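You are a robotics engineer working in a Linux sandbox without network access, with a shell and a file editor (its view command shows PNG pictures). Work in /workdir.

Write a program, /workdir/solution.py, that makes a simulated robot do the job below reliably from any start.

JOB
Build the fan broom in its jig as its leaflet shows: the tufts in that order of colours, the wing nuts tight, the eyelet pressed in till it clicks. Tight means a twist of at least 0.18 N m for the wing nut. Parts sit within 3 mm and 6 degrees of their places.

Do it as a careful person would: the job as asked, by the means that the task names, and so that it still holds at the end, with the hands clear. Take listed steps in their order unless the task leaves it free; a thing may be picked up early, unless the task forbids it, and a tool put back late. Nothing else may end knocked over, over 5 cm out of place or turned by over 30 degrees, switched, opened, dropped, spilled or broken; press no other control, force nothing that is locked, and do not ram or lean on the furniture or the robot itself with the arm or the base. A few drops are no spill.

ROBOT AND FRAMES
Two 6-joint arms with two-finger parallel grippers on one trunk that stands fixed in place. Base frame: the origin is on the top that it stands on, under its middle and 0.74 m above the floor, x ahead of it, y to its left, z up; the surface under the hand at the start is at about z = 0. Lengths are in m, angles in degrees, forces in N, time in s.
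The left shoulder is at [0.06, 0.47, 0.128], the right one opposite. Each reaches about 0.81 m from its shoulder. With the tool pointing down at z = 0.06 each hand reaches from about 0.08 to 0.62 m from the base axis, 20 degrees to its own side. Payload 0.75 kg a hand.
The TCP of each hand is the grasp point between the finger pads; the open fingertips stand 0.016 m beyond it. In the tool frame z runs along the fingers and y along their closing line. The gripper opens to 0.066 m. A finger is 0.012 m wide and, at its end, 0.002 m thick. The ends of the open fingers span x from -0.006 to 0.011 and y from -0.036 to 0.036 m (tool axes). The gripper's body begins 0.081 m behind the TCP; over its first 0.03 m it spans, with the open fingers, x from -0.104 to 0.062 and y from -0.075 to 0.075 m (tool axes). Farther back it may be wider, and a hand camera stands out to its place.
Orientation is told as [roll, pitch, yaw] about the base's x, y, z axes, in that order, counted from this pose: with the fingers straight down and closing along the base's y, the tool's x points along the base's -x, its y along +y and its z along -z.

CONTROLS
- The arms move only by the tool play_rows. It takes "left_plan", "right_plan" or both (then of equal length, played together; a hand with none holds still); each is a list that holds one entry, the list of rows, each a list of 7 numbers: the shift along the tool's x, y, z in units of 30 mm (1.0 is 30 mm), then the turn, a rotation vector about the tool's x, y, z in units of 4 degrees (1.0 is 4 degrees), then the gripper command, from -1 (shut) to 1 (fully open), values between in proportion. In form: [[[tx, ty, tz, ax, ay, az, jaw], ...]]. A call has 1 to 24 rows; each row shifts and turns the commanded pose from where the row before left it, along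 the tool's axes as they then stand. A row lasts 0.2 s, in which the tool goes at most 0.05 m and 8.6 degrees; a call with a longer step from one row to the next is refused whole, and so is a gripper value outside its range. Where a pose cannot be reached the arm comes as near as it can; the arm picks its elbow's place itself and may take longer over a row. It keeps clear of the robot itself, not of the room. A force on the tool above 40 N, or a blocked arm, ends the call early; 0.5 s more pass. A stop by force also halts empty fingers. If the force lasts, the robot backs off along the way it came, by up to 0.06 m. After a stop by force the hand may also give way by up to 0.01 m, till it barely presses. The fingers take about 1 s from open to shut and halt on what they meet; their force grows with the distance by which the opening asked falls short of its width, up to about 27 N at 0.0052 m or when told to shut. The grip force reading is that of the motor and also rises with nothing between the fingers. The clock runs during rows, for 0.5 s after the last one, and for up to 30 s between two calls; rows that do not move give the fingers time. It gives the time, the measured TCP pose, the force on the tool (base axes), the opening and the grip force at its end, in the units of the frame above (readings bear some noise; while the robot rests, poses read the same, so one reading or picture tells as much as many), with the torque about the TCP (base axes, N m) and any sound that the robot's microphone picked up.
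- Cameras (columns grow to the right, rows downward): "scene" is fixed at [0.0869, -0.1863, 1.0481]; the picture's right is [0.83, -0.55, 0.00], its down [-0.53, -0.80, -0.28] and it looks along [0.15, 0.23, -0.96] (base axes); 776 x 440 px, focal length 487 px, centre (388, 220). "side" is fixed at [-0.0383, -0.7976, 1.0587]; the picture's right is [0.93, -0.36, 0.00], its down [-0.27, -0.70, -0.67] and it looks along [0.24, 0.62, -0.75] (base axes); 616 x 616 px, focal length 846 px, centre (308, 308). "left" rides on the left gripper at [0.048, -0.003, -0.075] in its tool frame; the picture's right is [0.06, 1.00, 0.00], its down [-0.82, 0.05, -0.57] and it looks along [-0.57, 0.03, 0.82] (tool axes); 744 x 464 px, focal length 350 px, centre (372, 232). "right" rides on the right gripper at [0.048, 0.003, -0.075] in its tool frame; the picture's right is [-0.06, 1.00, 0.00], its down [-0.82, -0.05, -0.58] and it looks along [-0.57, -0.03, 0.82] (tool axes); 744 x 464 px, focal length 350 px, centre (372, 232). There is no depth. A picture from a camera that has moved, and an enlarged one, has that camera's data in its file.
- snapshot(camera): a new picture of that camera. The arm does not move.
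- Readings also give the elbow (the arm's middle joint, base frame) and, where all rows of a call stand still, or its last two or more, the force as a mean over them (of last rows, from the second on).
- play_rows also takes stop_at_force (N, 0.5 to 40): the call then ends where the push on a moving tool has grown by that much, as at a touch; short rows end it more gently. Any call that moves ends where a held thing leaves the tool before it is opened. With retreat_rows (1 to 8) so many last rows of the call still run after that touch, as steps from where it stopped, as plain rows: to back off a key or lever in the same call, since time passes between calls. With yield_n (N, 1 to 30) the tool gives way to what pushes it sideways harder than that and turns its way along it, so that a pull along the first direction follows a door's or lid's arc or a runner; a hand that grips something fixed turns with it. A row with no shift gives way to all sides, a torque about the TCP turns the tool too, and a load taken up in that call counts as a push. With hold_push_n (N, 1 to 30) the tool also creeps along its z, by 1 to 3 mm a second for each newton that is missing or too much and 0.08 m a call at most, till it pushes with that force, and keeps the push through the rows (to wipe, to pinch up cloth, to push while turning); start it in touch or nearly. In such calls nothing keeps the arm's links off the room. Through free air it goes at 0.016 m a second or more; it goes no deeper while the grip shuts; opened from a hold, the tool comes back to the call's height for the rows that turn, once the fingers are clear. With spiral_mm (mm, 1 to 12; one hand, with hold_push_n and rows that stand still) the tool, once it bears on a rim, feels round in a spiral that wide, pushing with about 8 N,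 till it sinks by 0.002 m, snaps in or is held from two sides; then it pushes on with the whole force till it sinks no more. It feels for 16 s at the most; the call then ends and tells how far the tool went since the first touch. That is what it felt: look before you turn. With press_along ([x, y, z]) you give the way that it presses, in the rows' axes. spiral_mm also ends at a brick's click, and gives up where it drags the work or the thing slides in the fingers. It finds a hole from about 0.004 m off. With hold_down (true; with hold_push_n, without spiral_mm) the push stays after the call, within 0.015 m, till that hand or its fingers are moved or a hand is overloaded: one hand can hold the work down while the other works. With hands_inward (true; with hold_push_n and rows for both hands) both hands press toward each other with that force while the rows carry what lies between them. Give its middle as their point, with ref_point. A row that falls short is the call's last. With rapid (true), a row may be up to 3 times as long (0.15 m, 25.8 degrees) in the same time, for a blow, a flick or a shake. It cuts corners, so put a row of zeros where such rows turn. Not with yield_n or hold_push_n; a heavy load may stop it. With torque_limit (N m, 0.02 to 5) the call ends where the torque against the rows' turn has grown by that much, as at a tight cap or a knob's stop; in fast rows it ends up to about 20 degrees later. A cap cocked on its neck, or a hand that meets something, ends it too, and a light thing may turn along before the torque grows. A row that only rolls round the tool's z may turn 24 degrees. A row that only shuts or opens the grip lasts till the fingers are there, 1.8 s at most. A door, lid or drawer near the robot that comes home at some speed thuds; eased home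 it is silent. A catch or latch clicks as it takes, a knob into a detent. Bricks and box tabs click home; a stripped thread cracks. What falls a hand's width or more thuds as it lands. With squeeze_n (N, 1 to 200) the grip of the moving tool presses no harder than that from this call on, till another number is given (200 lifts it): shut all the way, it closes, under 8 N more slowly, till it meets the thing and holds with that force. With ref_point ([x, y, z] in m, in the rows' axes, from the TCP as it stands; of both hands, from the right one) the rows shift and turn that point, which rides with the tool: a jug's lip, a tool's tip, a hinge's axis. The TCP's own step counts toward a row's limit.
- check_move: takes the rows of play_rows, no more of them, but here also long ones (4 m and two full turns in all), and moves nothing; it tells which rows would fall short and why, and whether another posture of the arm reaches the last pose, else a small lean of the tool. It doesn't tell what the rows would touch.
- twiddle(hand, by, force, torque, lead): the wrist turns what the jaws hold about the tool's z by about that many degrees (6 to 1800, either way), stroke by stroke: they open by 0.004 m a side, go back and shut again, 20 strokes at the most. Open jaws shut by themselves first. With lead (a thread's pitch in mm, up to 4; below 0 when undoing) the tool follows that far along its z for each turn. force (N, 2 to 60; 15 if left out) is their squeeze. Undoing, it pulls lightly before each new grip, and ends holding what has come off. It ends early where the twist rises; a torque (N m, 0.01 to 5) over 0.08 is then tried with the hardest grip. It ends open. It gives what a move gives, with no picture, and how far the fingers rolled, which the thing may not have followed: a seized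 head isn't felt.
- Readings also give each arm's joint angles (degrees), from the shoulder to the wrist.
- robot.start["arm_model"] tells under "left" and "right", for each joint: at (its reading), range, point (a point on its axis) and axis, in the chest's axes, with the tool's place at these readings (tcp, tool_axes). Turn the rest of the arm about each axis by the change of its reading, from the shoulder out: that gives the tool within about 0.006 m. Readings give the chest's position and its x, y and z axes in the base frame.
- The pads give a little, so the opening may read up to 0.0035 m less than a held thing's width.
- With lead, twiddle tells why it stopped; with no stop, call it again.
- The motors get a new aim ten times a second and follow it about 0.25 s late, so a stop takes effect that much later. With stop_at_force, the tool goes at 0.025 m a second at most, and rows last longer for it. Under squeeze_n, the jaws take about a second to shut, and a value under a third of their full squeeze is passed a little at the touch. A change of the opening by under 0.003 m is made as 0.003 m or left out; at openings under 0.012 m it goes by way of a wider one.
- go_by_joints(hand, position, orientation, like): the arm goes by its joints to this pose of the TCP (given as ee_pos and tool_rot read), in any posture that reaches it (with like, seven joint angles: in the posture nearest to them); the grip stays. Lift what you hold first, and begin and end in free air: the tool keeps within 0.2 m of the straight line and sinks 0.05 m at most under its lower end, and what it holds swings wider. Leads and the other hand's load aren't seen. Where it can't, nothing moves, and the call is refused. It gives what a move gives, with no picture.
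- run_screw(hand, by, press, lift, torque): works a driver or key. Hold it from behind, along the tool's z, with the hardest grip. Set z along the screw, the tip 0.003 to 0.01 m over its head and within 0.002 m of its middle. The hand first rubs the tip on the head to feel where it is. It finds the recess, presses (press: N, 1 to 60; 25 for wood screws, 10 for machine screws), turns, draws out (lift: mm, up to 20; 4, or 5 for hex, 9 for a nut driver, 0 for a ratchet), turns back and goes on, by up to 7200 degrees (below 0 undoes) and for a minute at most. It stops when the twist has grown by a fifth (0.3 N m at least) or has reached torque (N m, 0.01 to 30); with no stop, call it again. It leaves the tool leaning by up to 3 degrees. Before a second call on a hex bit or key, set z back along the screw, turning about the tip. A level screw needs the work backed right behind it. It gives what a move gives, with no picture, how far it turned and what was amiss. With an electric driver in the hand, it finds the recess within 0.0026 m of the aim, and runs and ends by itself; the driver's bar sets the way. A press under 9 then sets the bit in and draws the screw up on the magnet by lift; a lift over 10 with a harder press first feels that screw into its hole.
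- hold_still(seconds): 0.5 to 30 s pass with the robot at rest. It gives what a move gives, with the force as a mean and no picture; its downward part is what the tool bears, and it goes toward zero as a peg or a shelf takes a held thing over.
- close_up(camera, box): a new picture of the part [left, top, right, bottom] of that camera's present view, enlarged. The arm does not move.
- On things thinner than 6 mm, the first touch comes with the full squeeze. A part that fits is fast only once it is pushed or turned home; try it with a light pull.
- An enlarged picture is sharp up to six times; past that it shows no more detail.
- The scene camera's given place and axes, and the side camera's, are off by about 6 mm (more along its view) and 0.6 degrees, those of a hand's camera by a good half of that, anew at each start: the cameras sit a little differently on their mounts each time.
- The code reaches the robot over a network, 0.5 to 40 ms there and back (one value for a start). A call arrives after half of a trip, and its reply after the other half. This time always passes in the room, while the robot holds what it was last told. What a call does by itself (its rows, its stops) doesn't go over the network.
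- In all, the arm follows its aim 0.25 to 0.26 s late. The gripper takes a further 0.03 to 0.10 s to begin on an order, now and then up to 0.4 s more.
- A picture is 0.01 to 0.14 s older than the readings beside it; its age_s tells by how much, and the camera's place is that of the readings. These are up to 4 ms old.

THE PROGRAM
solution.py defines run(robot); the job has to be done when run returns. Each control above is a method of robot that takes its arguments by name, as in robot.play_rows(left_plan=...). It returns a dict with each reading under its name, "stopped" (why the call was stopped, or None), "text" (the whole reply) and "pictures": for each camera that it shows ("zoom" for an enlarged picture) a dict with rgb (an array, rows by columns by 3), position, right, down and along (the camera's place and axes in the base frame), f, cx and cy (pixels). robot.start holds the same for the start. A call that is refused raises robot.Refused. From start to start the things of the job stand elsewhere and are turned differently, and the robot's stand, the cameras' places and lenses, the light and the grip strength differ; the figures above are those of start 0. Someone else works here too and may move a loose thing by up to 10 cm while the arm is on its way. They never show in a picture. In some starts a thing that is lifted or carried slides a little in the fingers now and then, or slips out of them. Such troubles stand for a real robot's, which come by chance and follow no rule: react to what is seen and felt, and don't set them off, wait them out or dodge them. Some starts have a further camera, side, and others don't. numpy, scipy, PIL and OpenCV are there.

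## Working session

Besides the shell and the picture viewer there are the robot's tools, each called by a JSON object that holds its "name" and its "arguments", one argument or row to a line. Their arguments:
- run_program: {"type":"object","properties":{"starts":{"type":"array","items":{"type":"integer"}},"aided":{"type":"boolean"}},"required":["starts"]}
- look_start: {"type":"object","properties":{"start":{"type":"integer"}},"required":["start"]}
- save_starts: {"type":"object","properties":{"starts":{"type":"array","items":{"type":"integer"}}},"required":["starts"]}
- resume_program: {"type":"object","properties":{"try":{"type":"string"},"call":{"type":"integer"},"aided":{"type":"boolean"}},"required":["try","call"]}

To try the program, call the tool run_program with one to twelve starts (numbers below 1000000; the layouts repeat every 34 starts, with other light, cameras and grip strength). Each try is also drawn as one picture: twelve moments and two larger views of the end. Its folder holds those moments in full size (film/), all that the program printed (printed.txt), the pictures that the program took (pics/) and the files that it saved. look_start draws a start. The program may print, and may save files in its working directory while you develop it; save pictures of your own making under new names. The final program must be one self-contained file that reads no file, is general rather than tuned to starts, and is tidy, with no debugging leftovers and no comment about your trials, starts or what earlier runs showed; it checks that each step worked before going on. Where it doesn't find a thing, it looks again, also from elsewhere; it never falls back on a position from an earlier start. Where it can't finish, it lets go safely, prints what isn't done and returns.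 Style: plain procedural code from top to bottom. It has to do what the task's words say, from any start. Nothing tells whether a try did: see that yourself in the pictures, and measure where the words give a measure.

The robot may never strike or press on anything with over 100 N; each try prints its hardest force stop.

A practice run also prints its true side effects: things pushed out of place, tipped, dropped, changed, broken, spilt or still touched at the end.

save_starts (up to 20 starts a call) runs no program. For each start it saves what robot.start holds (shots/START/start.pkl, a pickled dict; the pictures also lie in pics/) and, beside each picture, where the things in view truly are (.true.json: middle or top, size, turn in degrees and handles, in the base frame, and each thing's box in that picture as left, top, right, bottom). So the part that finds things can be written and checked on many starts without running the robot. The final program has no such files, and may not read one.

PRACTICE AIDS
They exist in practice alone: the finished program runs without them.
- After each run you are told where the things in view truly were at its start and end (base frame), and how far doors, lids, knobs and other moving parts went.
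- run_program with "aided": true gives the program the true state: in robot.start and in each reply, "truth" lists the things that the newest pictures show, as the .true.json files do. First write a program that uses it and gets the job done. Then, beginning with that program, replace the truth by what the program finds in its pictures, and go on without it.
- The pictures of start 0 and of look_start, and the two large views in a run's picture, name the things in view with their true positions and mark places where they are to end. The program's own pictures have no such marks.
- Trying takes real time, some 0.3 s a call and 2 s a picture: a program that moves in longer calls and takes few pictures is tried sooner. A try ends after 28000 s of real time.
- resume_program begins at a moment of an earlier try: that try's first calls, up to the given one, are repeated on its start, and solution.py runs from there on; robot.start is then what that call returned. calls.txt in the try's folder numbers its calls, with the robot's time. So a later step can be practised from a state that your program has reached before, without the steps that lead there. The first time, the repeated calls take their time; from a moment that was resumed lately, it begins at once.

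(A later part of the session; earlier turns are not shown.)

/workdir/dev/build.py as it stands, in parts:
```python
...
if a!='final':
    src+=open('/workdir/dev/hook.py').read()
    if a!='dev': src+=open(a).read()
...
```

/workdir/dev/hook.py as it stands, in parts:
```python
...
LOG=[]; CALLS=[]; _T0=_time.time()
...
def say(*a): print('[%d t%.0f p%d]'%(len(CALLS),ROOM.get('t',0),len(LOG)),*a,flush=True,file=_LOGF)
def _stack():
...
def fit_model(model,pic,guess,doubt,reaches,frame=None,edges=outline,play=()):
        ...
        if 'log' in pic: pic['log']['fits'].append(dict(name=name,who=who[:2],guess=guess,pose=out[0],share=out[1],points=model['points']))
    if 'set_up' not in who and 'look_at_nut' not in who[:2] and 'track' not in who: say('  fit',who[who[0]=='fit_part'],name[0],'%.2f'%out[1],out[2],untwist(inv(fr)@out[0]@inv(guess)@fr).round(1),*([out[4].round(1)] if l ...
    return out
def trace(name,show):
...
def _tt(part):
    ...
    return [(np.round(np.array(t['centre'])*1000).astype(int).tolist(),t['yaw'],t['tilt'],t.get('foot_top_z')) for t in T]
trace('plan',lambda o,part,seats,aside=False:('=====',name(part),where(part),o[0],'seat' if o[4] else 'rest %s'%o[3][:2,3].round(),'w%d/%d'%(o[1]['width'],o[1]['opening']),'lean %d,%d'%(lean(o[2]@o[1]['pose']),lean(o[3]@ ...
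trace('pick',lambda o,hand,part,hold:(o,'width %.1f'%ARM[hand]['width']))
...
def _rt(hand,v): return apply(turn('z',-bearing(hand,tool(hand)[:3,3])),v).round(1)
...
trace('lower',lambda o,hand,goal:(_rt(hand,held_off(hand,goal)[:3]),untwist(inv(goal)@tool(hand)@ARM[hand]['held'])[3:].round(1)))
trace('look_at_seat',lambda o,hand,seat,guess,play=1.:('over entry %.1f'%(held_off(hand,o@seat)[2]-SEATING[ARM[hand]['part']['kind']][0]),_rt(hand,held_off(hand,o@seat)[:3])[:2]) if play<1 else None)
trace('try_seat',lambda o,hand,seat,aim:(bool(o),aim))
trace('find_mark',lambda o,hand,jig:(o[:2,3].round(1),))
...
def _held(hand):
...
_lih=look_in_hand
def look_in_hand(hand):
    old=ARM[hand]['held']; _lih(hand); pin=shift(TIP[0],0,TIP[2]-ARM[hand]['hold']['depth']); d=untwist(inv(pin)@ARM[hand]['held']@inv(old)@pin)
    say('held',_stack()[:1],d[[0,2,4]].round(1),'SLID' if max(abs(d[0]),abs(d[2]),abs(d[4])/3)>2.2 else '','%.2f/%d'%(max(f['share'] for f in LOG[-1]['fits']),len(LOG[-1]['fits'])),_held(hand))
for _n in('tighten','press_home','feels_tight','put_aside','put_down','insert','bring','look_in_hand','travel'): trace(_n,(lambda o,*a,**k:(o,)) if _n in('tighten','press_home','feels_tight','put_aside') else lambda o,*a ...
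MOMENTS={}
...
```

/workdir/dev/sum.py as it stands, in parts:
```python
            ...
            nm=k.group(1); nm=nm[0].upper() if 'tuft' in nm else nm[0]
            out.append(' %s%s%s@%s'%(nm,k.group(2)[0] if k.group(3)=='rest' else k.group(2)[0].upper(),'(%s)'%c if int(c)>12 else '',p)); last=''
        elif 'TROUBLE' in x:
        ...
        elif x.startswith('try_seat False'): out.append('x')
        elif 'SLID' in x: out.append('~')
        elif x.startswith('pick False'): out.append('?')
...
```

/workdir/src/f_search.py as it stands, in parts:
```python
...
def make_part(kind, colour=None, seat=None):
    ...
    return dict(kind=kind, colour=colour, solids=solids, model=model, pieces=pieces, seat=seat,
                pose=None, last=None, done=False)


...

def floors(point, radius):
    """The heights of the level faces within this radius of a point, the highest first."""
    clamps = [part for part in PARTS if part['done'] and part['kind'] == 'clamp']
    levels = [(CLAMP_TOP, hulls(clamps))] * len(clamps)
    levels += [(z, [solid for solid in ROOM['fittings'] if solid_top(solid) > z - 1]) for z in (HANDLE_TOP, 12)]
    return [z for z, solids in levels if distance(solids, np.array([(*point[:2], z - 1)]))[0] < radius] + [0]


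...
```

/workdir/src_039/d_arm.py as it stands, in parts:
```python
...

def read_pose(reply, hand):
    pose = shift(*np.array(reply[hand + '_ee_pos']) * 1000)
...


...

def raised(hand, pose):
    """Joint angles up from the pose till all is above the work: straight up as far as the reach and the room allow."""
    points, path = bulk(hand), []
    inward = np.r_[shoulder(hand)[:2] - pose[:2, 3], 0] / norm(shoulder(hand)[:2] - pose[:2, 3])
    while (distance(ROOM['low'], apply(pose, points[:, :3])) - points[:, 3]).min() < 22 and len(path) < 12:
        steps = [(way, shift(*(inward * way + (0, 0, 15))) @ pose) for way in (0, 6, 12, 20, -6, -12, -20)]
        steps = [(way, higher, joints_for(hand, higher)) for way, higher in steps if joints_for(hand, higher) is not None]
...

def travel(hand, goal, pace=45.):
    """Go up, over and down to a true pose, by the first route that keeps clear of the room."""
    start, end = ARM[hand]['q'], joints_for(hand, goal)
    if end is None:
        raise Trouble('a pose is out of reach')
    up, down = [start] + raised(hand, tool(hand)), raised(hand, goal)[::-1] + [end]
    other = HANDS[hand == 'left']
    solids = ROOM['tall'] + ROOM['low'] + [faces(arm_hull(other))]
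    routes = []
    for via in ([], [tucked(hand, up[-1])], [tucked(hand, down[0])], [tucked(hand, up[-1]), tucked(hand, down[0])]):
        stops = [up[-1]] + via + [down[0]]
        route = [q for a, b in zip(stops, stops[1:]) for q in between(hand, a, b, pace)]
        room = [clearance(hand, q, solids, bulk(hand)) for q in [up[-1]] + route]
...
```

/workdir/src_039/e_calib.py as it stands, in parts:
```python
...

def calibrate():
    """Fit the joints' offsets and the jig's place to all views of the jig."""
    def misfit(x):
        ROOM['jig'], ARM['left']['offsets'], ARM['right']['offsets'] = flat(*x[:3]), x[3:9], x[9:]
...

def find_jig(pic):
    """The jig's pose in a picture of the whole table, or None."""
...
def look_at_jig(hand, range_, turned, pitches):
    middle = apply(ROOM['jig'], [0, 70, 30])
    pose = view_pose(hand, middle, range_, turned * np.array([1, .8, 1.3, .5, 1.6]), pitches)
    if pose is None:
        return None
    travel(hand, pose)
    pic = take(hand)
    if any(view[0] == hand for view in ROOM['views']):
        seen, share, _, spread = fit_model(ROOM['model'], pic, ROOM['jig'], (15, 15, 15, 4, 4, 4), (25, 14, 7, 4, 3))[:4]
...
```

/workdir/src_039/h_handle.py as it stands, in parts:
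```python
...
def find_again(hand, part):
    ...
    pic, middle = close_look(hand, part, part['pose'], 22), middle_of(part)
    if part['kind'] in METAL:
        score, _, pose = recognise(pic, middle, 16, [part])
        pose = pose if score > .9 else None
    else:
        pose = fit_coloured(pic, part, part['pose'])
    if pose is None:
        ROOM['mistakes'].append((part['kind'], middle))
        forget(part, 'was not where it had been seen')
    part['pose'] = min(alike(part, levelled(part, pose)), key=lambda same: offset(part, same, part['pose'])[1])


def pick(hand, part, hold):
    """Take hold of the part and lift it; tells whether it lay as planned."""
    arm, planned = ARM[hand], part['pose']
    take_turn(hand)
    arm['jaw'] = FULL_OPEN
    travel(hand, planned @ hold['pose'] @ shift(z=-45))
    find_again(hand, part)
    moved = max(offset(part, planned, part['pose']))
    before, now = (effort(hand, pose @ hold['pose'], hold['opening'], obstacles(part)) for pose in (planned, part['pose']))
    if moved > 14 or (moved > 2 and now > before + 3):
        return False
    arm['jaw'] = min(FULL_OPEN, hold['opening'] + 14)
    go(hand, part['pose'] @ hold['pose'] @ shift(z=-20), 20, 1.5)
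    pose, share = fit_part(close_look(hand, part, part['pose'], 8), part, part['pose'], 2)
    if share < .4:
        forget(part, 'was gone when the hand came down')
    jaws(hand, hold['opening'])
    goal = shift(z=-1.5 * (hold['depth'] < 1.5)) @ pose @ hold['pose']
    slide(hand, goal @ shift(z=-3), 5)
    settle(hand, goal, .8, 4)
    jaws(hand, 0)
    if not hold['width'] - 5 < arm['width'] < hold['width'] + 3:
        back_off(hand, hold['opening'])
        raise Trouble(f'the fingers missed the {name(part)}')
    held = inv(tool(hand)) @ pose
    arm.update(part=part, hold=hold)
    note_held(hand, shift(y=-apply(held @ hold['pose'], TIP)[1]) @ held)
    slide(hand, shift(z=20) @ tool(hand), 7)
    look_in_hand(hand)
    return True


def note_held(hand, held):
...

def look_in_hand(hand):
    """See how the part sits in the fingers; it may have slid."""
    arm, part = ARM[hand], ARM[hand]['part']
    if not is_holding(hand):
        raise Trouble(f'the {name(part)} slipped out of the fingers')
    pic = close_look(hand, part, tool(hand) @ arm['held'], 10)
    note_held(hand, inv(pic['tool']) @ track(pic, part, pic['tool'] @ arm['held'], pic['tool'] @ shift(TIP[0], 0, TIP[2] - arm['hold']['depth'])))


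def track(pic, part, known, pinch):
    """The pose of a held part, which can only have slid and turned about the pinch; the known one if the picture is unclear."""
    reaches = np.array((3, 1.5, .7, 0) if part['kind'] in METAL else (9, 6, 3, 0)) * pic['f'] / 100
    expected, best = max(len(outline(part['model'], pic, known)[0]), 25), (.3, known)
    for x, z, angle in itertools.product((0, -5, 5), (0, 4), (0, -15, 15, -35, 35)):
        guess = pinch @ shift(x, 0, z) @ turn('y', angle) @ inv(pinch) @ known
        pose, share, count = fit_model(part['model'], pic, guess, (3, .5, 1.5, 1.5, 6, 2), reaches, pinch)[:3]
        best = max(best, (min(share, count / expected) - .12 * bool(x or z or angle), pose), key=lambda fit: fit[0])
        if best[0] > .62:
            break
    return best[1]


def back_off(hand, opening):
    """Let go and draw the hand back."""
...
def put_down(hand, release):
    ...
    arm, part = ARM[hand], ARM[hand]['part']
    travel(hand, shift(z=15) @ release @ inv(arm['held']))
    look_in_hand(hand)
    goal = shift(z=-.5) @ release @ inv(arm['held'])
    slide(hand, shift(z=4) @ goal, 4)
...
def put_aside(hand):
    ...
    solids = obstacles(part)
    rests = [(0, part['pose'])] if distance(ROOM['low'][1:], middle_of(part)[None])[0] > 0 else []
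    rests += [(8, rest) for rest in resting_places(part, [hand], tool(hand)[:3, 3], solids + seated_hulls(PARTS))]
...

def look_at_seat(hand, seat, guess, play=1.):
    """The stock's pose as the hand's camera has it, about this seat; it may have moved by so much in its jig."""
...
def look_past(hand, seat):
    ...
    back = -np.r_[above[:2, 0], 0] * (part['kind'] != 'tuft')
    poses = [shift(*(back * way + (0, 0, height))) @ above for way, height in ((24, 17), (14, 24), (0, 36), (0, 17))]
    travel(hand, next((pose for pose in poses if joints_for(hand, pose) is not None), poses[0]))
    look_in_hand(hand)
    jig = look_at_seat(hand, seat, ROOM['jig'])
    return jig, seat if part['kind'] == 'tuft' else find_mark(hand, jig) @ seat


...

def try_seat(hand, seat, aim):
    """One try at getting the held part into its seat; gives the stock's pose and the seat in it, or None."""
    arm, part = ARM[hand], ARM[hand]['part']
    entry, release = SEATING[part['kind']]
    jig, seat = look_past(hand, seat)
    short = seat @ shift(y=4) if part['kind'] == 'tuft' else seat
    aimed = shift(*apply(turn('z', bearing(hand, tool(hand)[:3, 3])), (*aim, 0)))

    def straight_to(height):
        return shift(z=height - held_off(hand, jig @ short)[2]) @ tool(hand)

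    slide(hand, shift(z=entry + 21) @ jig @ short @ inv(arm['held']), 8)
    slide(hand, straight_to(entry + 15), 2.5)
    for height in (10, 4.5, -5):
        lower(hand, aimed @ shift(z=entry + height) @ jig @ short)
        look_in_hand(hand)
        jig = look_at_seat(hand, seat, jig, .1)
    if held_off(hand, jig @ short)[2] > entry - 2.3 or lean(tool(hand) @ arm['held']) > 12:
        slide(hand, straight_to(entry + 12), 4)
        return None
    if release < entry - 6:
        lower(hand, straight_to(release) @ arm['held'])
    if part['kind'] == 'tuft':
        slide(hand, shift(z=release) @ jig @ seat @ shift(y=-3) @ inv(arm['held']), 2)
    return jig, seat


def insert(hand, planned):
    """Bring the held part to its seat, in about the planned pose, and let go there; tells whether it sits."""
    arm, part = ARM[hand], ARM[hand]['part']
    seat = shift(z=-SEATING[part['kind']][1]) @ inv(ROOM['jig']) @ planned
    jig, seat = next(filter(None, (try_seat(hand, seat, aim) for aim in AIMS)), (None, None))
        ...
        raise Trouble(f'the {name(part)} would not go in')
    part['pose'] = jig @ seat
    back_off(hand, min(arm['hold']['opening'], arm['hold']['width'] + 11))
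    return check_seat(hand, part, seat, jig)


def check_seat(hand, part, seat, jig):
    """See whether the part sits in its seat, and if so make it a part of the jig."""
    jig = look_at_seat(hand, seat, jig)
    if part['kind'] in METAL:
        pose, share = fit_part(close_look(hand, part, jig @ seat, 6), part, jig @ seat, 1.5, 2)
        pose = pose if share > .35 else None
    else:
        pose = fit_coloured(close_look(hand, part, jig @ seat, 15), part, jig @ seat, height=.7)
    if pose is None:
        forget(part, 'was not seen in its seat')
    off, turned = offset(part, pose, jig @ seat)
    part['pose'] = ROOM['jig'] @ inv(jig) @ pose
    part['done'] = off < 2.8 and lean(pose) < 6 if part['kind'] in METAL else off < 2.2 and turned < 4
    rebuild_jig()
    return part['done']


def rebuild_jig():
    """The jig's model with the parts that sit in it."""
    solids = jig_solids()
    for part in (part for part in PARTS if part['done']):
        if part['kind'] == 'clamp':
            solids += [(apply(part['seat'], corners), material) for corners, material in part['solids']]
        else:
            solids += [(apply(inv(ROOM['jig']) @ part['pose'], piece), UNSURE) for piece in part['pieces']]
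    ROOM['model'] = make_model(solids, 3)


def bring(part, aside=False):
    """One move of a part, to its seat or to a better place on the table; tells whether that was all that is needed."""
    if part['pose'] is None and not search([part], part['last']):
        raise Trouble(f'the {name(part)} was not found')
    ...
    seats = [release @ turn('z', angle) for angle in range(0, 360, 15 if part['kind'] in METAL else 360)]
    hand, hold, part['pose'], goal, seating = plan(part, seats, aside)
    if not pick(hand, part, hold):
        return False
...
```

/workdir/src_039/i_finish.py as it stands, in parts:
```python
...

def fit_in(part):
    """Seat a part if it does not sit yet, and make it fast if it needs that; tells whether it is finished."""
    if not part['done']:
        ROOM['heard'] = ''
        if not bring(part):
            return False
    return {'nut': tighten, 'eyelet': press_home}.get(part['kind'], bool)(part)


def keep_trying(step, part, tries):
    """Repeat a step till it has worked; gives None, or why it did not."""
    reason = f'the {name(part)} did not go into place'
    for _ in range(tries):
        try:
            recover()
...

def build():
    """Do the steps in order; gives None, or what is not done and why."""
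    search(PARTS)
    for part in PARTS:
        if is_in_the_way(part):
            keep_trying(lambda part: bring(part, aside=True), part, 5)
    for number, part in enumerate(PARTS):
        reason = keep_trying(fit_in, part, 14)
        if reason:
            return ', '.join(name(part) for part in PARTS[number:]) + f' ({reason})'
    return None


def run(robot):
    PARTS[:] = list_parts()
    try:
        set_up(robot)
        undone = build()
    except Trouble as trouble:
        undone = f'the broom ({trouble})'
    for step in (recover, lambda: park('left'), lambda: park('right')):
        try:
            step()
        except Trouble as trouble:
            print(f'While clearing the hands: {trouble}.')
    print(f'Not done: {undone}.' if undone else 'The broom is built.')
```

```bash
cd /workdir/dev; python3 - <<'EOF'
from sub import *
F='src/f_search.py'; G='src/g_plan.py'; H='src/h_handle.py'; D='src/d_arm.py'; E='src/e_calib.py'; I='src/i_finish.py'
# ---- travel: lower detours first
sub(D,'''def travel(hand, goal, pace=45.):''','''def lifted(hand, q, height):
    """The arm with its tool higher by so much, and drawn in as far as that needs."""
    pose = forward(hand, q + ARM[hand]['offsets'])
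    higher = (joints_for(hand, shift(*(inward(hand, pose) * way + (0, 0, height))) @ pose) for way in (0, 15, 30, 60))
    return next((joints for joints in higher if joints is not None), tucked(hand, q))


def travel(hand, goal, pace=45.):''')
sub(D,'''def raised(hand, pose):''','''def inward(hand, pose):
    """The level direction from a pose to the arm's shoulder."""
    return np.r_[shoulder(hand)[:2] - pose[:2, 3], 0] / norm(shoulder(hand)[:2] - pose[:2, 3])


def raised(hand, pose):''')
sub(D,"""    inward = np.r_[shoulder(hand)[:2] - pose[:2, 3], 0] / norm(shoulder(hand)[:2] - pose[:2, 3])
""","")
sub(D,"shift(*(inward * way + (0, 0, 15)))","shift(*(inward(hand, pose) * way + (0, 0, 15)))")
sub(D,"""    routes = []
    for via in ([], [tucked(hand, up[-1])], [tucked(hand, down[0])], [tucked(hand, up[-1]), tucked(hand, down[0])]):
        stops = [up[-1]] + via + [down[0]]
""","""    ends, routes = (up[-1], down[0]), []
    drawn_in = [tucked(hand, q) for q in ends]
    for via in ([], *([lifted(hand, q, height) for q in ends] for height in (20, 45)), drawn_in[:1], drawn_in[1:], drawn_in):
        stops = [up[-1]] + via + [down[0]]
""")
sub(D,'"""Go up, over and down to a true pose, by the first route that keeps clear of the room."""','"""Go up, over and down to a true pose, by the lowest route that keeps clear of the room."""')
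# ---- views
sub(E,'''def find_jig(pic):''','''def look_from(hand, point, range_, turned, pitches=(0, 15, 30)):
    """Bring the hand's camera to see a point, with the hand turned by about so much; tells whether it can."""
    pose = view_pose(hand, point, range_, turned * np.array([1, .8, 1.3, .5, 1.6]), pitches)
    if pose is not None:
        take_turn(hand)
        ARM[hand]['jaw'] = FULL_OPEN
        travel(hand, pose)
    return pose is not None


def find_jig(pic):''')
sub(E,"""    middle = apply(ROOM['jig'], [0, 70, 30])
    pose = view_pose(hand, middle, range_, turned * np.array([1, .8, 1.3, .5, 1.6]), pitches)
    if pose is None:
        return None
    travel(hand, pose)
    pic = take(hand)
""","""    if not look_from(hand, apply(ROOM['jig'], [0, 70, 30]), range_, turned, pitches):
        return
    pic = take(hand)
""")
sub(E,"""        calibrate()
    return pic
""","""        calibrate()
""")
# ---- handling
redef(H,'pick','''
def pick(hand, part, hold):
    """Take hold of the part and lift it; tells whether it lay as planned."""
    arm, planned = ARM[hand], part['pose']
    take_turn(hand)
    arm['jaw'] = FULL_OPEN
    travel(hand, planned @ hold['pose'] @ shift(z=-45))
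    find_again(hand, part)
    moved = max(offset(part, planned, part['pose']))
    before, now = (effort(hand, pose @ hold['pose'], hold['opening'], obstacles(part)) for pose in (planned, part['pose']))
    if moved > 14 or (moved > 2 and now > before + 3):
        return False
    arm['jaw'] = min(FULL_OPEN, hold['opening'] + 14)
    go(hand, part['pose'] @ hold['pose'] @ shift(z=-20), 20, 1.5)
    pose, share = fit_part(close_look(hand, part, part['pose'], 8), part, part['pose'], 2)
    if share < .4:
        forget(part, 'was gone when the hand came down')
    jaws(hand, hold['opening'])
    goal = shift(z=-hold['sag']) @ pose @ hold['pose']
    slide(hand, goal @ shift(z=-3), 5)
    settle(hand, goal, .8, 4)
    jaws(hand, 0)
    if not hold['width'] - 5 < arm['width'] < hold['width'] + 3:
        back_off(hand, hold['opening'])
        raise Trouble(f'the fingers missed the {name(part)}')
    held = inv(tool(hand)) @ pose
    arm.update(part=part, hold=hold)
    note_held(hand, shift(y=-apply(held @ hold['pose'], hold['pinch'])[1]) @ held)
    slide(hand, shift(z=20) @ tool(hand), 7)
    check_hold(hand)
    return True
''')
redef(H,'look_in_hand','''
def look_in_hand(hand):
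    """See how the part sits in the fingers, for it may have slid; tells whether it was made out."""
    arm, part = ARM[hand], ARM[hand]['part']
    if not is_holding(hand):
        raise Trouble(f'the {name(part)} slipped out of the fingers')
    pic = close_look(hand, part, tool(hand) @ arm['held'], 10)
    pose = track(pic, part, pic['tool'] @ arm['held'], pic['tool'] @ shift(*arm['hold']['pinch']))
    if pose is not None:
        note_held(hand, inv(pic['tool']) @ pose)
    return pose is not None


def check_hold(hand):
    """Make sure that the part sits in the fingers about as it should."""
    arm = ARM[hand]
    if not look_in_hand(hand) or lean(arm['hold']['pose'] @ arm['held']) > 22:
        raise Trouble(f'the {name(arm["part"])} sits askew in the fingers')
''')
redef(H,'track','''
def track(pic, part, known, pinch):
    """The pose of a held part, which can only have slid and turned about the pinch, or None."""
    reaches = np.array((3, 1.5, .7, 0) if part['kind'] in METAL else (9, 6, 3, 0)) * pic['f'] / 100
    expected, best = max(len(outline(part['model'], pic, known)[0]), 25), (.33, None)
    rolls = (0, -13, 13) if part['kind'] == 'nut' else (0,)
    for x, z, angle, rolled in itertools.product((0, -5, 5), (0, 4), (0, -15, 15, -35, 35, -55, 55), rolls):
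        guess = pinch @ shift(x, 0, z) @ turn('y', angle) @ inv(pinch) @ known @ turn('z', rolled)
        pose, share, count = fit_model(part['model'], pic, guess, (3, .5, 1.5, 1.5, 6, 2), reaches, pinch)[:3]
        best = max(best, (min(share, count / expected) - .12 * bool(x or z or angle), pose), key=lambda fit: fit[0])
        if best[0] > .62:
            break
    return best[1]
''')
sub(H,"""    travel(hand, shift(z=15) @ release @ inv(arm['held']))
    look_in_hand(hand)
""","""    travel(hand, shift(z=15) @ release @ inv(arm['held']))
    check_hold(hand)
""")
sub(H,"""if distance(ROOM['low'][1:], middle_of(part)[None])[0] > 0 else []""","""if floors(middle_of(part), 7)[0] == 0 else []""")
redef(H,'look_at_seat','''
def look_at_seat(hand, seat, guess):
    """The stock's pose as the hand's camera has it, about this seat; the stock has some play in its jig."""
    pic, part = take(hand), ARM[hand]['part']
    for piece in part['pieces'] if part else ():
        hide(pic, pic['tool'] @ ARM[hand]['held'], piece, 5)
    doubt, middle = np.r_[3, 3, 2, .5, .5, .5, PLAY / 2], shift(*seat[:3, 3])
    fits = (fit_model(ROOM['model'], pic, guess, doubt, reaches, guess @ middle, play=ROOM['play'])
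            for reaches in ((4, 3, 3), (8, 4, 3), (14, 8, 4, 3)))
    pose, share, _, _, found = max(fits, key=lambda fit: fit[1] - .02 * norm((fit[0] @ middle - guess @ middle)[:3, 3]))
    if share < .4:
        return guess
    ROOM['play'] = np.clip(found, -PLAY, PLAY)
    return pose
''')
sub(H,"""    poses = [shift(*(back * way + (0, 0, height))) @ above for way, height in ((24, 17), (14, 24), (0, 36), (0, 17))]
    travel(hand, next((pose for pose in poses if joints_for(hand, pose) is not None), poses[0]))
    look_in_hand(hand)
""","""    poses = [shift(*(back * way + (0, 0, height))) @ above for way, height in ((24, 17), (14, 24), (0, 36), (0, 17))]
    pivot = flat(*poses[2][:2, 3], bearing(hand, above[:3, 3]), poses[2][2, 3])
    poses += [pivot @ turn('y', -leaning) @ inv(pivot) @ poses[2] for leaning in range(2, 15, 2)]
    travel(hand, within_reach(hand, poses))
    check_hold(hand)
""")
sub(D,'''def read_pose(reply, hand):''','''def within_reach(hand, poses):
    """The first of these poses that the arm reaches."""
    for pose in poses:
        if joints_for(hand, pose) is not None:
            return pose
    raise Trouble('a pose is out of reach')


def read_pose(reply, hand):''')
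sub(D,"""    start, end = ARM[hand]['q'], joints_for(hand, goal)
    if end is None:
        raise Trouble('a pose is out of reach')
    up, down = [start] + raised(hand, tool(hand)), raised(hand, goal)[::-1] + [end]
""","""    end = joints_for(hand, within_reach(hand, [goal]))
    up, down = [ARM[hand]['q']] + raised(hand, tool(hand)), raised(hand, goal)[::-1] + [end]
""")
redef(H,'try_seat','''
def try_seat(hand, seat, aim):
    """One try at getting the held part into its seat; gives the stock's pose and the seat in it, or None.

    A tuft is let down short of its slot's end, or of the clamp if that is on already, and then pushed in.
    """
    arm, part = ARM[hand], ARM[hand]['part']
    entry, release = SEATING[part['kind']]
    jig, seat = look_past(hand, seat)
    short = seat @ shift(y=41 if seated('clamp') else 4) if part['kind'] == 'tuft' else seat
    aimed = shift(*apply(turn('z', bearing(hand, tool(hand)[:3, 3])), (*aim, 0)))

    def straight_by(height):
        return shift(z=height) @ tool(hand)

    slide(hand, within_reach(hand, (shift(z=entry + height) @ jig @ short @ inv(arm['held']) for height in (21, 16, 11, 7))), 8)
    slide(hand, straight_by(-5), 2.5)
    lower(hand, aimed @ shift(z=entry + 6) @ jig @ short)
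    check_hold(hand)
    lower(hand, aimed @ shift(z=entry - 5) @ jig @ short)
    doubtful = not look_in_hand(hand) and part['kind'] == 'washer'
    height = held_off(hand, jig @ short)[2]
    if doubtful or height > entry - 2.3 or lean(tool(hand) @ arm['held']) > 12:
        slide(hand, straight_by(entry + 7 - height), 4)
        return None
    if release < entry - 6:
        lower(hand, straight_by(release - height) @ arm['held'])
    if part['kind'] == 'tuft':
        slide(hand, shift(z=release) @ jig @ seat @ shift(y=-3) @ inv(arm['held']), 2)
    return jig, seat
''')
sub(H,"""    part['pose'] = jig @ seat
    back_off(hand, min(arm['hold']['opening'], arm['hold']['width'] + 11))
    return check_seat(hand, part, seat, jig)
""","""    part['pose'] = ROOM['jig'] @ seat
    back_off(hand, min(arm['hold']['opening'], arm['hold']['width'] + 11))
    return check_seat(hand, part, seat, jig)


def binding_off(pic, part, seat):
    """How far the outer end of a tuft's binding lies off its place, along the slot of this seat."""
    along, angle = np.meshgrid(np.arange(41, 80, .5), np.radians(np.arange(-40, 41, 10)))
    pixels = project(pic, np.stack([6.8 * np.sin(angle), along, 6.8 * np.cos(angle)], -1), seat)[0]
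    bound = (likeness(sample(pic['rgb'], np.clip(pixels, -9, 9999)), part['colour'], .2) > .4).mean(0) > .3
    return along[0, np.cumsum(bound - .5).argmax()] - 59.7 if in_view(pic, pixels).mean() > .8 else np.inf


def find_in_seat(pic, part, seat):
    """The pose of a part that is in this seat or close to it, or None."""
    if part['kind'] in METAL:
        guess = next(match_outline(pic, part['model'], [seat], middle_of(part, seat), 5, 28, .4), (0, seat))[1]
        pose, share = fit_part(pic, part, guess, 1.5, 2)
        return pose if share > .35 else None
    if part['kind'] == 'tuft' and seated('clamp'):
        return seat if abs(binding_off(pic, part, seat)) < 2.8 else None
    return fit_coloured(pic, part, seat, height=.7)
""")
redef(H,'check_seat','''
def check_seat(hand, part, seat, jig):
    """See whether the part sits in its seat, in doubt also from other sides, and if so make it a part of the jig."""
    seen = False
    for turned in (None, 60, -60):
        if part['done'] or (turned and not look_from(hand, middle_of(part, jig @ seat), 130, turned)):
            continue
        jig = look_at_seat(hand, seat, jig)
        pose = find_in_seat(close_look(hand, part, jig @ seat, 10 if part['kind'] in METAL else 15), part, jig @ seat)
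        if pose is not None:
            off, askew = offset(part, pose, jig @ seat)
            part['done'] = off < 4 and lean(pose) < 7 if part['kind'] in METAL else off < 2.2 and askew < 4
            part['pose'], seen = ROOM['jig'] @ inv(jig) @ pose, True
    if not seen:
        forget(part, 'was not seen in its seat')
    rebuild_jig()
    return part['done']


def check_tufts():
    """See that the tufts still lie in their slots; one that has been moved has to go in again."""
    hand, doubtful = max(HANDS, key=lambda hand: ARM[hand]['q'][1]), seated('tuft')
    for hand, turned in itertools.product((hand, HANDS[hand == 'left']), (0, 70, -70)):
        if doubtful and look_from(hand, apply(ROOM['jig'], (0, 130, 30)), 200, turned):
            jig = look_at_seat(hand, JIG_MIDDLE, ROOM['jig'])
            pic = take_close(hand, np.array([apply(jig @ part['seat'], (0, 60, 0)) for part in doubtful]), 30)
            doubtful = [part for part in doubtful if abs(binding_off(pic, part, jig @ part['seat'])) > 3.5]
    for part in doubtful:
        part.update(last=middle_of(part), pose=None, done=False)
    rebuild_jig()
''')
sub(H,"""    hand, hold, part['pose'], goal, seating = plan(part, seats, aside)
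""","""    move = plan(part, seats, aside)
    if move is None:
        ROOM['mistakes'].append((part['kind'], middle_of(part)))
        forget(part, 'lies where no hand can take it')
    hand, hold, part['pose'], goal, seating = move
""")
sub(F,'''def floors(point, radius):''','''def seated(kind):
    return [part for part in PARTS if part['done'] and part['kind'] == kind]


def floors(point, radius):''')
sub(F,"""    clamps = [part for part in PARTS if part['done'] and part['kind'] == 'clamp']
    levels = [(CLAMP_TOP, hulls(clamps))] * len(clamps)
""","""    levels = [(CLAMP_TOP, hulls([clamp])) for clamp in seated('clamp')]
""")
redef(I,'fit_in','''
def fit_in(part):
    """Seat a part if it does not sit yet, and make it fast if it needs that; tells whether it is finished."""
    if not part['done']:
        ROOM['heard'] = ''
        if not bring(part):
            return False
    part['fast'] = {'nut': tighten, 'eyelet': press_home}.get(part['kind'], bool)(part)
    return part['fast']


def unfinished():
    return [part for part in PARTS if not (part['done'] and part['fast'])]
''')
sub(F,"pose=None, last=None, done=False)","pose=None, last=None, done=False, fast=False)")
redef(I,'build','''
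def build():
    """Do the steps in order; gives None, or why the next one cannot be done."""
    search(PARTS)
    for part in PARTS:
        if is_in_the_way(part):
            keep_trying(lambda part: bring(part, aside=True), part, 5)
    for _ in range(2 * len(PARTS)):
        reason = keep_trying(fit_in, unfinished()[0], 14)
        if not reason and len(seated('tuft')) == len(TUFTS):
            check_tufts()
        if reason or not unfinished():
            return reason
    return 'the tufts do not stay in their slots'
''')
redef(I,'run','''
def run(robot):
    PARTS[:] = list_parts()
    try:
        set_up(robot)
        reason = build()
    except Trouble as trouble:
        reason = str(trouble)
    for step in (recover, lambda: park('left'), lambda: park('right')):
        try:
            step()
        except Trouble as trouble:
            print(f'While clearing the hands: {trouble}.')
    print(f'Not done: {", ".join(map(name, unfinished()))}; {reason}.' if unfinished() else 'The broom is built.')
''')
K='dev/hook.py'
sub(K,"trace('plan',lambda o,part,seats,aside=False:('====='","trace('plan',lambda o,part,seats,aside=False:('TROUBLE no plan',where(part)) if o is None else ('====='")
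sub(K,"""trace('look_at_seat',lambda o,hand,seat,guess,play=1.:('over entry %.1f'%(held_off(hand,o@seat)[2]-SEATING[ARM[hand]['part']['kind']][0]),_rt(hand,held_off(hand,o@seat)[:3])[:2]) if play<1 else None)
""","""trace('look_at_seat',lambda o,hand,seat,guess:(['%.2f'%f['share'] for f in LOG[-1]['fits']],(o@seat-guess@seat)[:3,3].round(1),ROOM['play'].round(1)))
_BO=[]
trace('binding_off',lambda o,pic,part,seat:_BO.append(round(float(o),1)))
def _bo(o): s=list(_BO); _BO.clear(); return (s,'MOVED' if len(seated('tuft'))<7 else '')
trace('check_tufts',_bo)
""")
sub(K,"'look_at_nut' not in who[:2] and","'look_at_nut' not in who[:2] and 'look_at_seat' not in who[:2] and")
sub(K,"old=ARM[hand]['held']; _lih(hand); pin=shift(TIP[0],0,TIP[2]-ARM[hand]['hold']['depth']);","old=ARM[hand]['held']; ok=_lih(hand); pin=shift(*ARM[hand]['hold']['pinch']);")
sub(K,"len(LOG[-1]['fits'])),_held(hand))","len(LOG[-1]['fits'])),'' if ok else 'UNSEEN',_held(hand)); return ok")
sub(K,"'put_down','insert','bring','look_in_hand','travel')","'put_down','insert','bring','look_in_hand','travel','check_hold')")
sub(K,"say('held',_stack()[:1]","say('held',[s for s in _stack() if s not in('check_hold','look_in_hand')][:1]")
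sub('dev/sum.py',"        elif 'SLID' in x:","        elif x.startswith('check_tufts'): out.append('{MOVED}' if 'MOVED' in x else '')\n        elif 'UNSEEN' in x: out.append('u')\n        elif 'SLID' in x:")
sub('dev/sum.py',"out.append(' %s%s%s@%s'%(nm,","out.append(' %s%s%s@%s'%(nm+'w'*(' w10/' in x),")
EOF
cat > ../exp/n1.py <<'EOF'

def build():
    search(PARTS)
    for part in PARTS:
        if part['kind']=='nut':
            for k in range(5):
                try:
                    recover()
                    if bring(part,aside=True) and lean(part['pose'])<10: break
                except Trouble as t: pass
            say('NUT',where(part),_tt(dict(part,seat=inv(ROOM['jig'])@part['pose'])) if part['pose'] is not None else None)
    part=PARTS[8]
    for k,pitch in enumerate((None,16,-16,24,8)):
        keep=HOLDS['washer']
        if pitch is not None: HOLDS['washer']=[h for h in keep if h['sag']==0 or abs(lean(h['pose'])-abs(pitch))<1 and np.sign(h['pose'][2,0])==np.sign(pitch)]
        try:
            recover(); bring(part,aside=True)
        except Trouble as t: pass
        HOLDS['washer']=keep
    return 'exp'
EOF
cd ..; python3 dev/build.py exp/n1.py; python3 -m pyflakes solution.py 2>/dev/null | head
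```

```text
built 1986 lines
  File "<stdin>", line 208
    """How far the outer end of a tuft's binding lies off its place, along the slot of this seat."""
                                      ^
SyntaxError: unterminated string literal (detected at line 208)
```

```bash
ls -t /tmp/bash_jobs.$UID | head -3; d=/tmp/bash_jobs.$UID/$(ls -t /tmp/bash_jobs.$UID | sed -n 2p); ls -la $d; grep -rl "binding_off" /tmp 2>/dev/null | head
```

```text
3e0b8f962112
total 12
drwx------ 3 agent agent 4096 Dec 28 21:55 .
drwxrwxrwt 6 root  root  4096 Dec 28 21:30 ..
drwx------ 2 agent agent 4096 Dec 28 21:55 3e0b8f962112
```

```bash
cd /workdir/dev; cat > /tmp/e1.py <<'EOF'
import sys; sys.path.insert(0,'/workdir/dev')
from sub import *
F='src/f_search.py'; G='src/g_plan.py'; H='src/h_handle.py'; D='src/d_arm.py'; E='src/e_calib.py'; I='src/i_finish.py'
sub(D,'''def travel(hand, goal, pace=45.):''','''def lifted(hand, q, height):
    """The arm with its tool higher by so much, and drawn in as far as that needs."""
    pose = forward(hand, q + ARM[hand]['offsets'])
    higher = (joints_for(hand, shift(*(inward(hand, pose) * way + (0, 0, height))) @ pose) for way in (0, 15, 30, 60))
    return next((joints for joints in higher if joints is not None), tucked(hand, q))


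def travel(hand, goal, pace=45.):''')
sub(D,'''def raised(hand, pose):''','''def inward(hand, pose):
    """The level direction from a pose to the arm's shoulder."""
    return np.r_[shoulder(hand)[:2] - pose[:2, 3], 0] / norm(shoulder(hand)[:2] - pose[:2, 3])


def raised(hand, pose):''')
sub(D,'''    inward = np.r_[shoulder(hand)[:2] - pose[:2, 3], 0] / norm(shoulder(hand)[:2] - pose[:2, 3])
''',"")
sub(D,"shift(*(inward * way + (0, 0, 15)))","shift(*(inward(hand, pose) * way + (0, 0, 15)))")
sub(D,'''    routes = []
    for via in ([], [tucked(hand, up[-1])], [tucked(hand, down[0])], [tucked(hand, up[-1]), tucked(hand, down[0])]):
''','''    ends, routes = (up[-1], down[0]), []
    drawn_in = [tucked(hand, q) for q in ends]
    for via in ([], *([lifted(hand, q, height) for q in ends] for height in (20, 45)), drawn_in[:1], drawn_in[1:], drawn_in):
''')
sub(D,'by the first route that','by the lowest route that')
sub(E,'''def find_jig(pic):''','''def look_from(hand, point, range_, turned, pitches=(0, 15, 30)):
    """Bring the hand's camera to see a point, with the hand turned by about so much; tells whether it can."""
    pose = view_pose(hand, point, range_, turned * np.array([1, .8, 1.3, .5, 1.6]), pitches)
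    if pose is not None:
        take_turn(hand)
        ARM[hand]['jaw'] = FULL_OPEN
        travel(hand, pose)
    return pose is not None


def find_jig(pic):''')
sub(E,'''    middle = apply(ROOM['jig'], [0, 70, 30])
    pose = view_pose(hand, middle, range_, turned * np.array([1, .8, 1.3, .5, 1.6]), pitches)
    if pose is None:
        return None
    travel(hand, pose)
''','''    if not look_from(hand, apply(ROOM['jig'], [0, 70, 30]), range_, turned, pitches):
        return
''')
sub(E,'''        calibrate()
    return pic
''','''        calibrate()
''')
sub(H,"goal = shift(z=-1.5 * (hold['depth'] < 1.5)) @ pose","goal = shift(z=-hold['sag']) @ pose")
sub(H,'''TIP)[1]) @ held)
    slide(hand, shift(z=20) @ tool(hand), 7)
    look_in_hand(hand)
''','''hold['pinch'])[1]) @ held)
    slide(hand, shift(z=20) @ tool(hand), 7)
    check_hold(hand)
''')
redef(H,'look_in_hand','''
def look_in_hand(hand):
    """See how the part sits in the fingers, for it may have slid; tells whether it was made out."""
    arm, part = ARM[hand], ARM[hand]['part']
    if not is_holding(hand):
        raise Trouble(f'the {name(part)} slipped out of the fingers')
    pic = close_look(hand, part, tool(hand) @ arm['held'], 10)
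    pose = track(pic, part, pic['tool'] @ arm['held'], pic['tool'] @ shift(*arm['hold']['pinch']))
    if pose is not None:
        note_held(hand, inv(pic['tool']) @ pose)
    return pose is not None


def check_hold(hand):
    """Make sure that the part sits in the fingers about as it should."""
    arm = ARM[hand]
    if not look_in_hand(hand) or lean(arm['hold']['pose'] @ arm['held']) > 22:
        raise Trouble(f'the {name(arm["part"])} sits askew in the fingers')
''')
redef(H,'track','''
def track(pic, part, known, pinch):
    """The pose of a held part, which can only have slid and turned about the pinch, or None."""
    reaches = np.array((3, 1.5, .7, 0) if part['kind'] in METAL else (9, 6, 3, 0)) * pic['f'] / 100
    expected, best = max(len(outline(part['model'], pic, known)[0]), 25), (.33, None)
    rolls = (0, -13, 13) if part['kind'] == 'nut' else (0,)
    for x, z, angle, rolled in itertools.product((0, -5, 5), (0, 4), (0, -15, 15, -35, 35, -55, 55), rolls):
        guess = pinch @ shift(x, 0, z) @ turn('y', angle) @ inv(pinch) @ known @ turn('z', rolled)
        pose, share, count = fit_model(part['model'], pic, guess, (3, .5, 1.5, 1.5, 6, 2), reaches, pinch)[:3]
        best = max(best, (min(share, count / expected) - .12 * bool(x or z or angle), pose), key=lambda fit: fit[0])
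        if best[0] > .62:
            break
    return best[1]
''')
sub(H,'''inv(arm['held']))
    look_in_hand(hand)
    goal''','''inv(arm['held']))
    check_hold(hand)
    goal''')
sub(H,"if distance(ROOM['low'][1:], middle_of(part)[None])[0] > 0 else []","if floors(middle_of(part), 7)[0] == 0 else []")
redef(H,'look_at_seat','''
def look_at_seat(hand, seat, guess):
    """The stock's pose as the hand's camera has it, about this seat; the stock has some play in its jig."""
    pic, part = take(hand), ARM[hand]['part']
    for piece in part['pieces'] if part else ():
        hide(pic, pic['tool'] @ ARM[hand]['held'], piece, 5)
    doubt, middle = np.r_[3, 3, 2, .5, .5, .5, PLAY / 2], shift(*seat[:3, 3])
    fits = (fit_model(ROOM['model'], pic, guess, doubt, reaches, guess @ middle, play=ROOM['play'])
            for reaches in ((4, 3, 3), (8, 4, 3), (14, 8, 4, 3)))
    pose, share, _, _, found = max(fits, key=lambda fit: fit[1] - .02 * norm((fit[0] @ middle - guess @ middle)[:3, 3]))
    if share < .4:
        return guess
    ROOM['play'] = np.clip(found, -PLAY, PLAY)
    return pose
''')
sub(H,'''    travel(hand, next((pose for pose in poses if joints_for(hand, pose) is not None), poses[0]))
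    look_in_hand(hand)
''','''    pivot = flat(*poses[2][:2, 3], bearing(hand, above[:3, 3]), poses[2][2, 3])
    poses += [pivot @ turn('y', -leaning) @ inv(pivot) @ poses[2] for leaning in range(2, 15, 2)]
    travel(hand, within_reach(hand, poses))
    check_hold(hand)
''')
sub(D,'''def read_pose(reply, hand):''','''def within_reach(hand, poses):
    """The first of these poses that the arm reaches."""
    for pose in poses:
        if joints_for(hand, pose) is not None:
            return pose
    raise Trouble('a pose is out of reach')


def read_pose(reply, hand):''')
sub(D,'''    start, end = ARM[hand]['q'], joints_for(hand, goal)
    if end is None:
        raise Trouble('a pose is out of reach')
    up, down = [start] + raised''','''    end = joints_for(hand, within_reach(hand, [goal]))
    up, down = [ARM[hand]['q']] + raised''')
redef(H,'try_seat','''
def try_seat(hand, seat, aim):
    """One try at getting the held part into its seat; gives the stock's pose and the seat in it, or None.

    A tuft is let down short of its slot's end, or of the clamp if that is on already, and then pushed in.
    """
    arm, part = ARM[hand], ARM[hand]['part']
    entry, release = SEATING[part['kind']]
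    jig, seat = look_past(hand, seat)
    short = seat @ shift(y=41 if seated('clamp') else 4) if part['kind'] == 'tuft' else seat
    aimed = shift(*apply(turn('z', bearing(hand, tool(hand)[:3, 3])), (*aim, 0)))

    def straight_by(height):
        return shift(z=height) @ tool(hand)

    slide(hand, within_reach(hand, (shift(z=entry + height) @ jig @ short @ inv(arm['held']) for height in (21, 16, 11, 7))), 8)
    slide(hand, straight_by(-5), 2.5)
    lower(hand, aimed @ shift(z=entry + 6) @ jig @ short)
    check_hold(hand)
    lower(hand, aimed @ shift(z=entry - 5) @ jig @ short)
    doubtful = not look_in_hand(hand) and part['kind'] == 'washer'
    height = held_off(hand, jig @ short)[2]
    if doubtful or height > entry - 2.3 or lean(tool(hand) @ arm['held']) > 12:
        slide(hand, straight_by(entry + 7 - height), 4)
        return None
    if release < entry - 6:
        lower(hand, straight_by(release - height) @ arm['held'])
    if part['kind'] == 'tuft':
        slide(hand, shift(z=release) @ jig @ seat @ shift(y=-3) @ inv(arm['held']), 2)
    return jig, seat
''')
sub(H,"    part['pose'] = jig @ seat\n","    part['pose'] = ROOM['jig'] @ seat\n")
redef(H,'check_seat','''
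def binding_off(pic, part, seat):
    """How far the outer end of a tuft's binding lies off its place, along the slot of this seat."""
    along, angle = np.meshgrid(np.arange(41, 80, .5), np.radians(np.arange(-40, 41, 10)))
    pixels = project(pic, np.stack([6.8 * np.sin(angle), along, 6.8 * np.cos(angle)], -1), seat)[0]
    bound = (likeness(sample(pic['rgb'], np.clip(pixels, -9, 9999)), part['colour'], .2) > .4).mean(0) > .3
    return along[0, np.cumsum(bound - .5).argmax()] - 59.7 if in_view(pic, pixels).mean() > .8 else np.inf


def find_in_seat(pic, part, seat):
    """The pose of a part that is in this seat or close to it, or None."""
    if part['kind'] in METAL:
        guess = next(match_outline(pic, part['model'], [seat], middle_of(part, seat), 5, 28, .4), (0, seat))[1]
        pose, share = fit_part(pic, part, guess, 1.5, 2)
        return pose if share > .35 else None
    if part['kind'] == 'tuft' and seated('clamp'):
        return seat if abs(binding_off(pic, part, seat)) < 2.8 else None
    return fit_coloured(pic, part, seat, height=.7)


def check_seat(hand, part, seat, jig):
    """See whether the part sits in its seat, in doubt also from other sides, and if so make it a part of the jig."""
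    seen = False
    for turned in (None, 60, -60):
        if part['done'] or (turned and not look_from(hand, middle_of(part, jig @ seat), 130, turned)):
            continue
        jig = look_at_seat(hand, seat, jig)
        pose = find_in_seat(close_look(hand, part, jig @ seat, 10 if part['kind'] in METAL else 15), part, jig @ seat)
        if pose is not None:
            off, askew = offset(part, pose, jig @ seat)
            part['done'] = off < 4 and lean(pose) < 7 if part['kind'] in METAL else off < 2.2 and askew < 4
            part['pose'], seen = ROOM['jig'] @ inv(jig) @ pose, True
    if not seen:
        forget(part, 'was not seen in its seat')
    rebuild_jig()
    return part['done']


def check_tufts():
    """See that the tufts still lie in their slots; one that has been moved has to go in again."""
    doubtful = seated('tuft')
    for hand, turned in itertools.product(sorted(HANDS, key=is_parked), (0, 70, -70)):
        if doubtful and look_from(hand, apply(ROOM['jig'], (0, 130, 30)), 200, turned):
            jig = look_at_seat(hand, JIG_MIDDLE, ROOM['jig'])
            pic = take_close(hand, np.array([apply(jig @ part['seat'], (0, 60, 0)) for part in doubtful]), 30)
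            doubtful = [part for part in doubtful if abs(binding_off(pic, part, jig @ part['seat'])) > 3.5]
    for part in doubtful:
        part.update(last=middle_of(part), pose=None, done=False)
    rebuild_jig()
''')
redef(D,'park','''
def is_parked(hand):
    return np.abs(ARM[hand]['q'] - tucked(hand, np.zeros(6))).max() < 8


def park(hand):
    """Draw the arm in at its own side of the table."""
    if not is_parked(hand):
        travel(hand, forward(hand, tucked(hand, np.zeros(6)) + ARM[hand]['offsets']))
''')
sub(H,'''    hand, hold, part['pose'], goal, seating = plan(part, seats, aside)
''','''    move = plan(part, seats, aside)
    if move is None:
        ROOM['mistakes'].append((part['kind'], middle_of(part)))
        forget(part, 'lies where no hand can take it')
    hand, hold, part['pose'], goal, seating = move
''')
sub(F,'''def floors(point, radius):''','''def seated(kind):
    return [part for part in PARTS if part['done'] and part['kind'] == kind]


def floors(point, radius):''')
sub(F,'''    clamps = [part for part in PARTS if part['done'] and part['kind'] == 'clamp']
    levels = [(CLAMP_TOP, hulls(clamps))] * len(clamps)
''','''    levels = [(CLAMP_TOP, hulls([clamp])) for clamp in seated('clamp')]
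''')
redef(I,'fit_in','''
def fit_in(part):
    """Seat a part if it does not sit yet, and make it fast if it needs that; tells whether it is finished."""
    if not part['done']:
        ROOM['heard'] = ''
        if not bring(part):
            return False
    part['fast'] = {'nut': tighten, 'eyelet': press_home}.get(part['kind'], bool)(part)
    return part['fast']


def unfinished():
    return [part for part in PARTS if not (part['done'] and part['fast'])]
''')
sub(F,"pose=None, last=None, done=False)","pose=None, last=None, done=False, fast=False)")
redef(I,'build','''
def build():
    """Do the steps in order; gives None, or why the next one cannot be done."""
    search(PARTS)
    for part in PARTS:
        if is_in_the_way(part):
            keep_trying(lambda part: bring(part, aside=True), part, 5)
    for _ in range(2 * len(PARTS)):
        reason = keep_trying(fit_in, unfinished()[0], 14)
        if not reason and len(seated('tuft')) == len(TUFTS):
            check_tufts()
        if reason or not unfinished():
            return reason
    return 'the tufts do not stay in their slots'
''')
redef(I,'run','''
def run(robot):
    PARTS[:] = list_parts()
    try:
        set_up(robot)
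        reason = build()
    except Trouble as trouble:
        reason = str(trouble)
    for step in (recover, lambda: park('left'), lambda: park('right')):
        try:
            step()
        except Trouble as trouble:
            print(f'While clearing the hands: {trouble}.')
    print(f'Not done: {", ".join(map(name, unfinished()))}; {reason}.' if unfinished() else 'The broom is built.')
''')
K='dev/hook.py'
sub(K,"trace('plan',lambda o,part,seats,aside=False:('====='","trace('plan',lambda o,part,seats,aside=False:('TROUBLE no plan',where(part)) if o is None else ('====='")
sub(K,'''trace('look_at_seat',lambda o,hand,seat,guess,play=1.:('over entry %.1f'%(held_off(hand,o@seat)[2]-SEATING[ARM[hand]['part']['kind']][0]),_rt(hand,held_off(hand,o@seat)[:3])[:2]) if play<1 else None)
''','''trace('look_at_seat',lambda o,hand,seat,guess:(['%.2f'%f['share'] for f in LOG[-1]['fits']],(o@seat-guess@seat)[:3,3].round(1),ROOM['play'].round(1)))
_BO=[]
trace('binding_off',lambda o,pic,part,seat:_BO.append(round(float(o),1)))
def _bo(o): s=list(_BO); _BO.clear(); return (s,'MOVED' if len(seated('tuft'))<7 else '')
trace('check_tufts',_bo)
''')
sub(K,"'look_at_nut' not in who[:2] and","'look_at_nut' not in who[:2] and 'look_at_seat' not in who[:2] and")
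sub(K,"old=ARM[hand]['held']; _lih(hand); pin=shift(TIP[0],0,TIP[2]-ARM[hand]['hold']['depth']);","old=ARM[hand]['held']; ok=_lih(hand); pin=shift(*ARM[hand]['hold']['pinch']);")
sub(K,"len(LOG[-1]['fits'])),_held(hand))","len(LOG[-1]['fits'])),'' if ok else 'UNSEEN',_held(hand)); return ok")
sub(K,"'put_down','insert','bring','look_in_hand','travel')","'put_down','insert','bring','look_in_hand','travel','check_hold')")
sub(K,"say('held',_stack()[:1]","say('held',[s for s in _stack() if s not in('check_hold','look_in_hand')][:1]")
sub('dev/sum.py',"        elif 'SLID' in x:","        elif x.startswith('check_tufts'): out.append('{MOVED}' if 'MOVED' in x else '')\n        elif 'UNSEEN' in x: out.append('u')\n        elif 'SLID' in x:")
sub('dev/sum.py',"out.append(' %s%s%s@%s'%(nm,","out.append(' %s%s%s@%s'%(nm+'w'*(' w10/' in x),")
EOF
python3 /tmp/e1.py; cd ..; grep -n "depth'\]" src/*.py dev/hook.py; python3 dev/build.py exp/n1.py; grep -n "def take_turn" -A3 src/*.py | head -5
```

```text
built 2083 lines
src/d_arm.py:296:def take_turn(hand):
src/d_arm.py-297-    """Only one arm is out over the table at a time."""
src/d_arm.py-298-    park(HANDS[hand == 'left'])
src/d_arm.py-299-
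```

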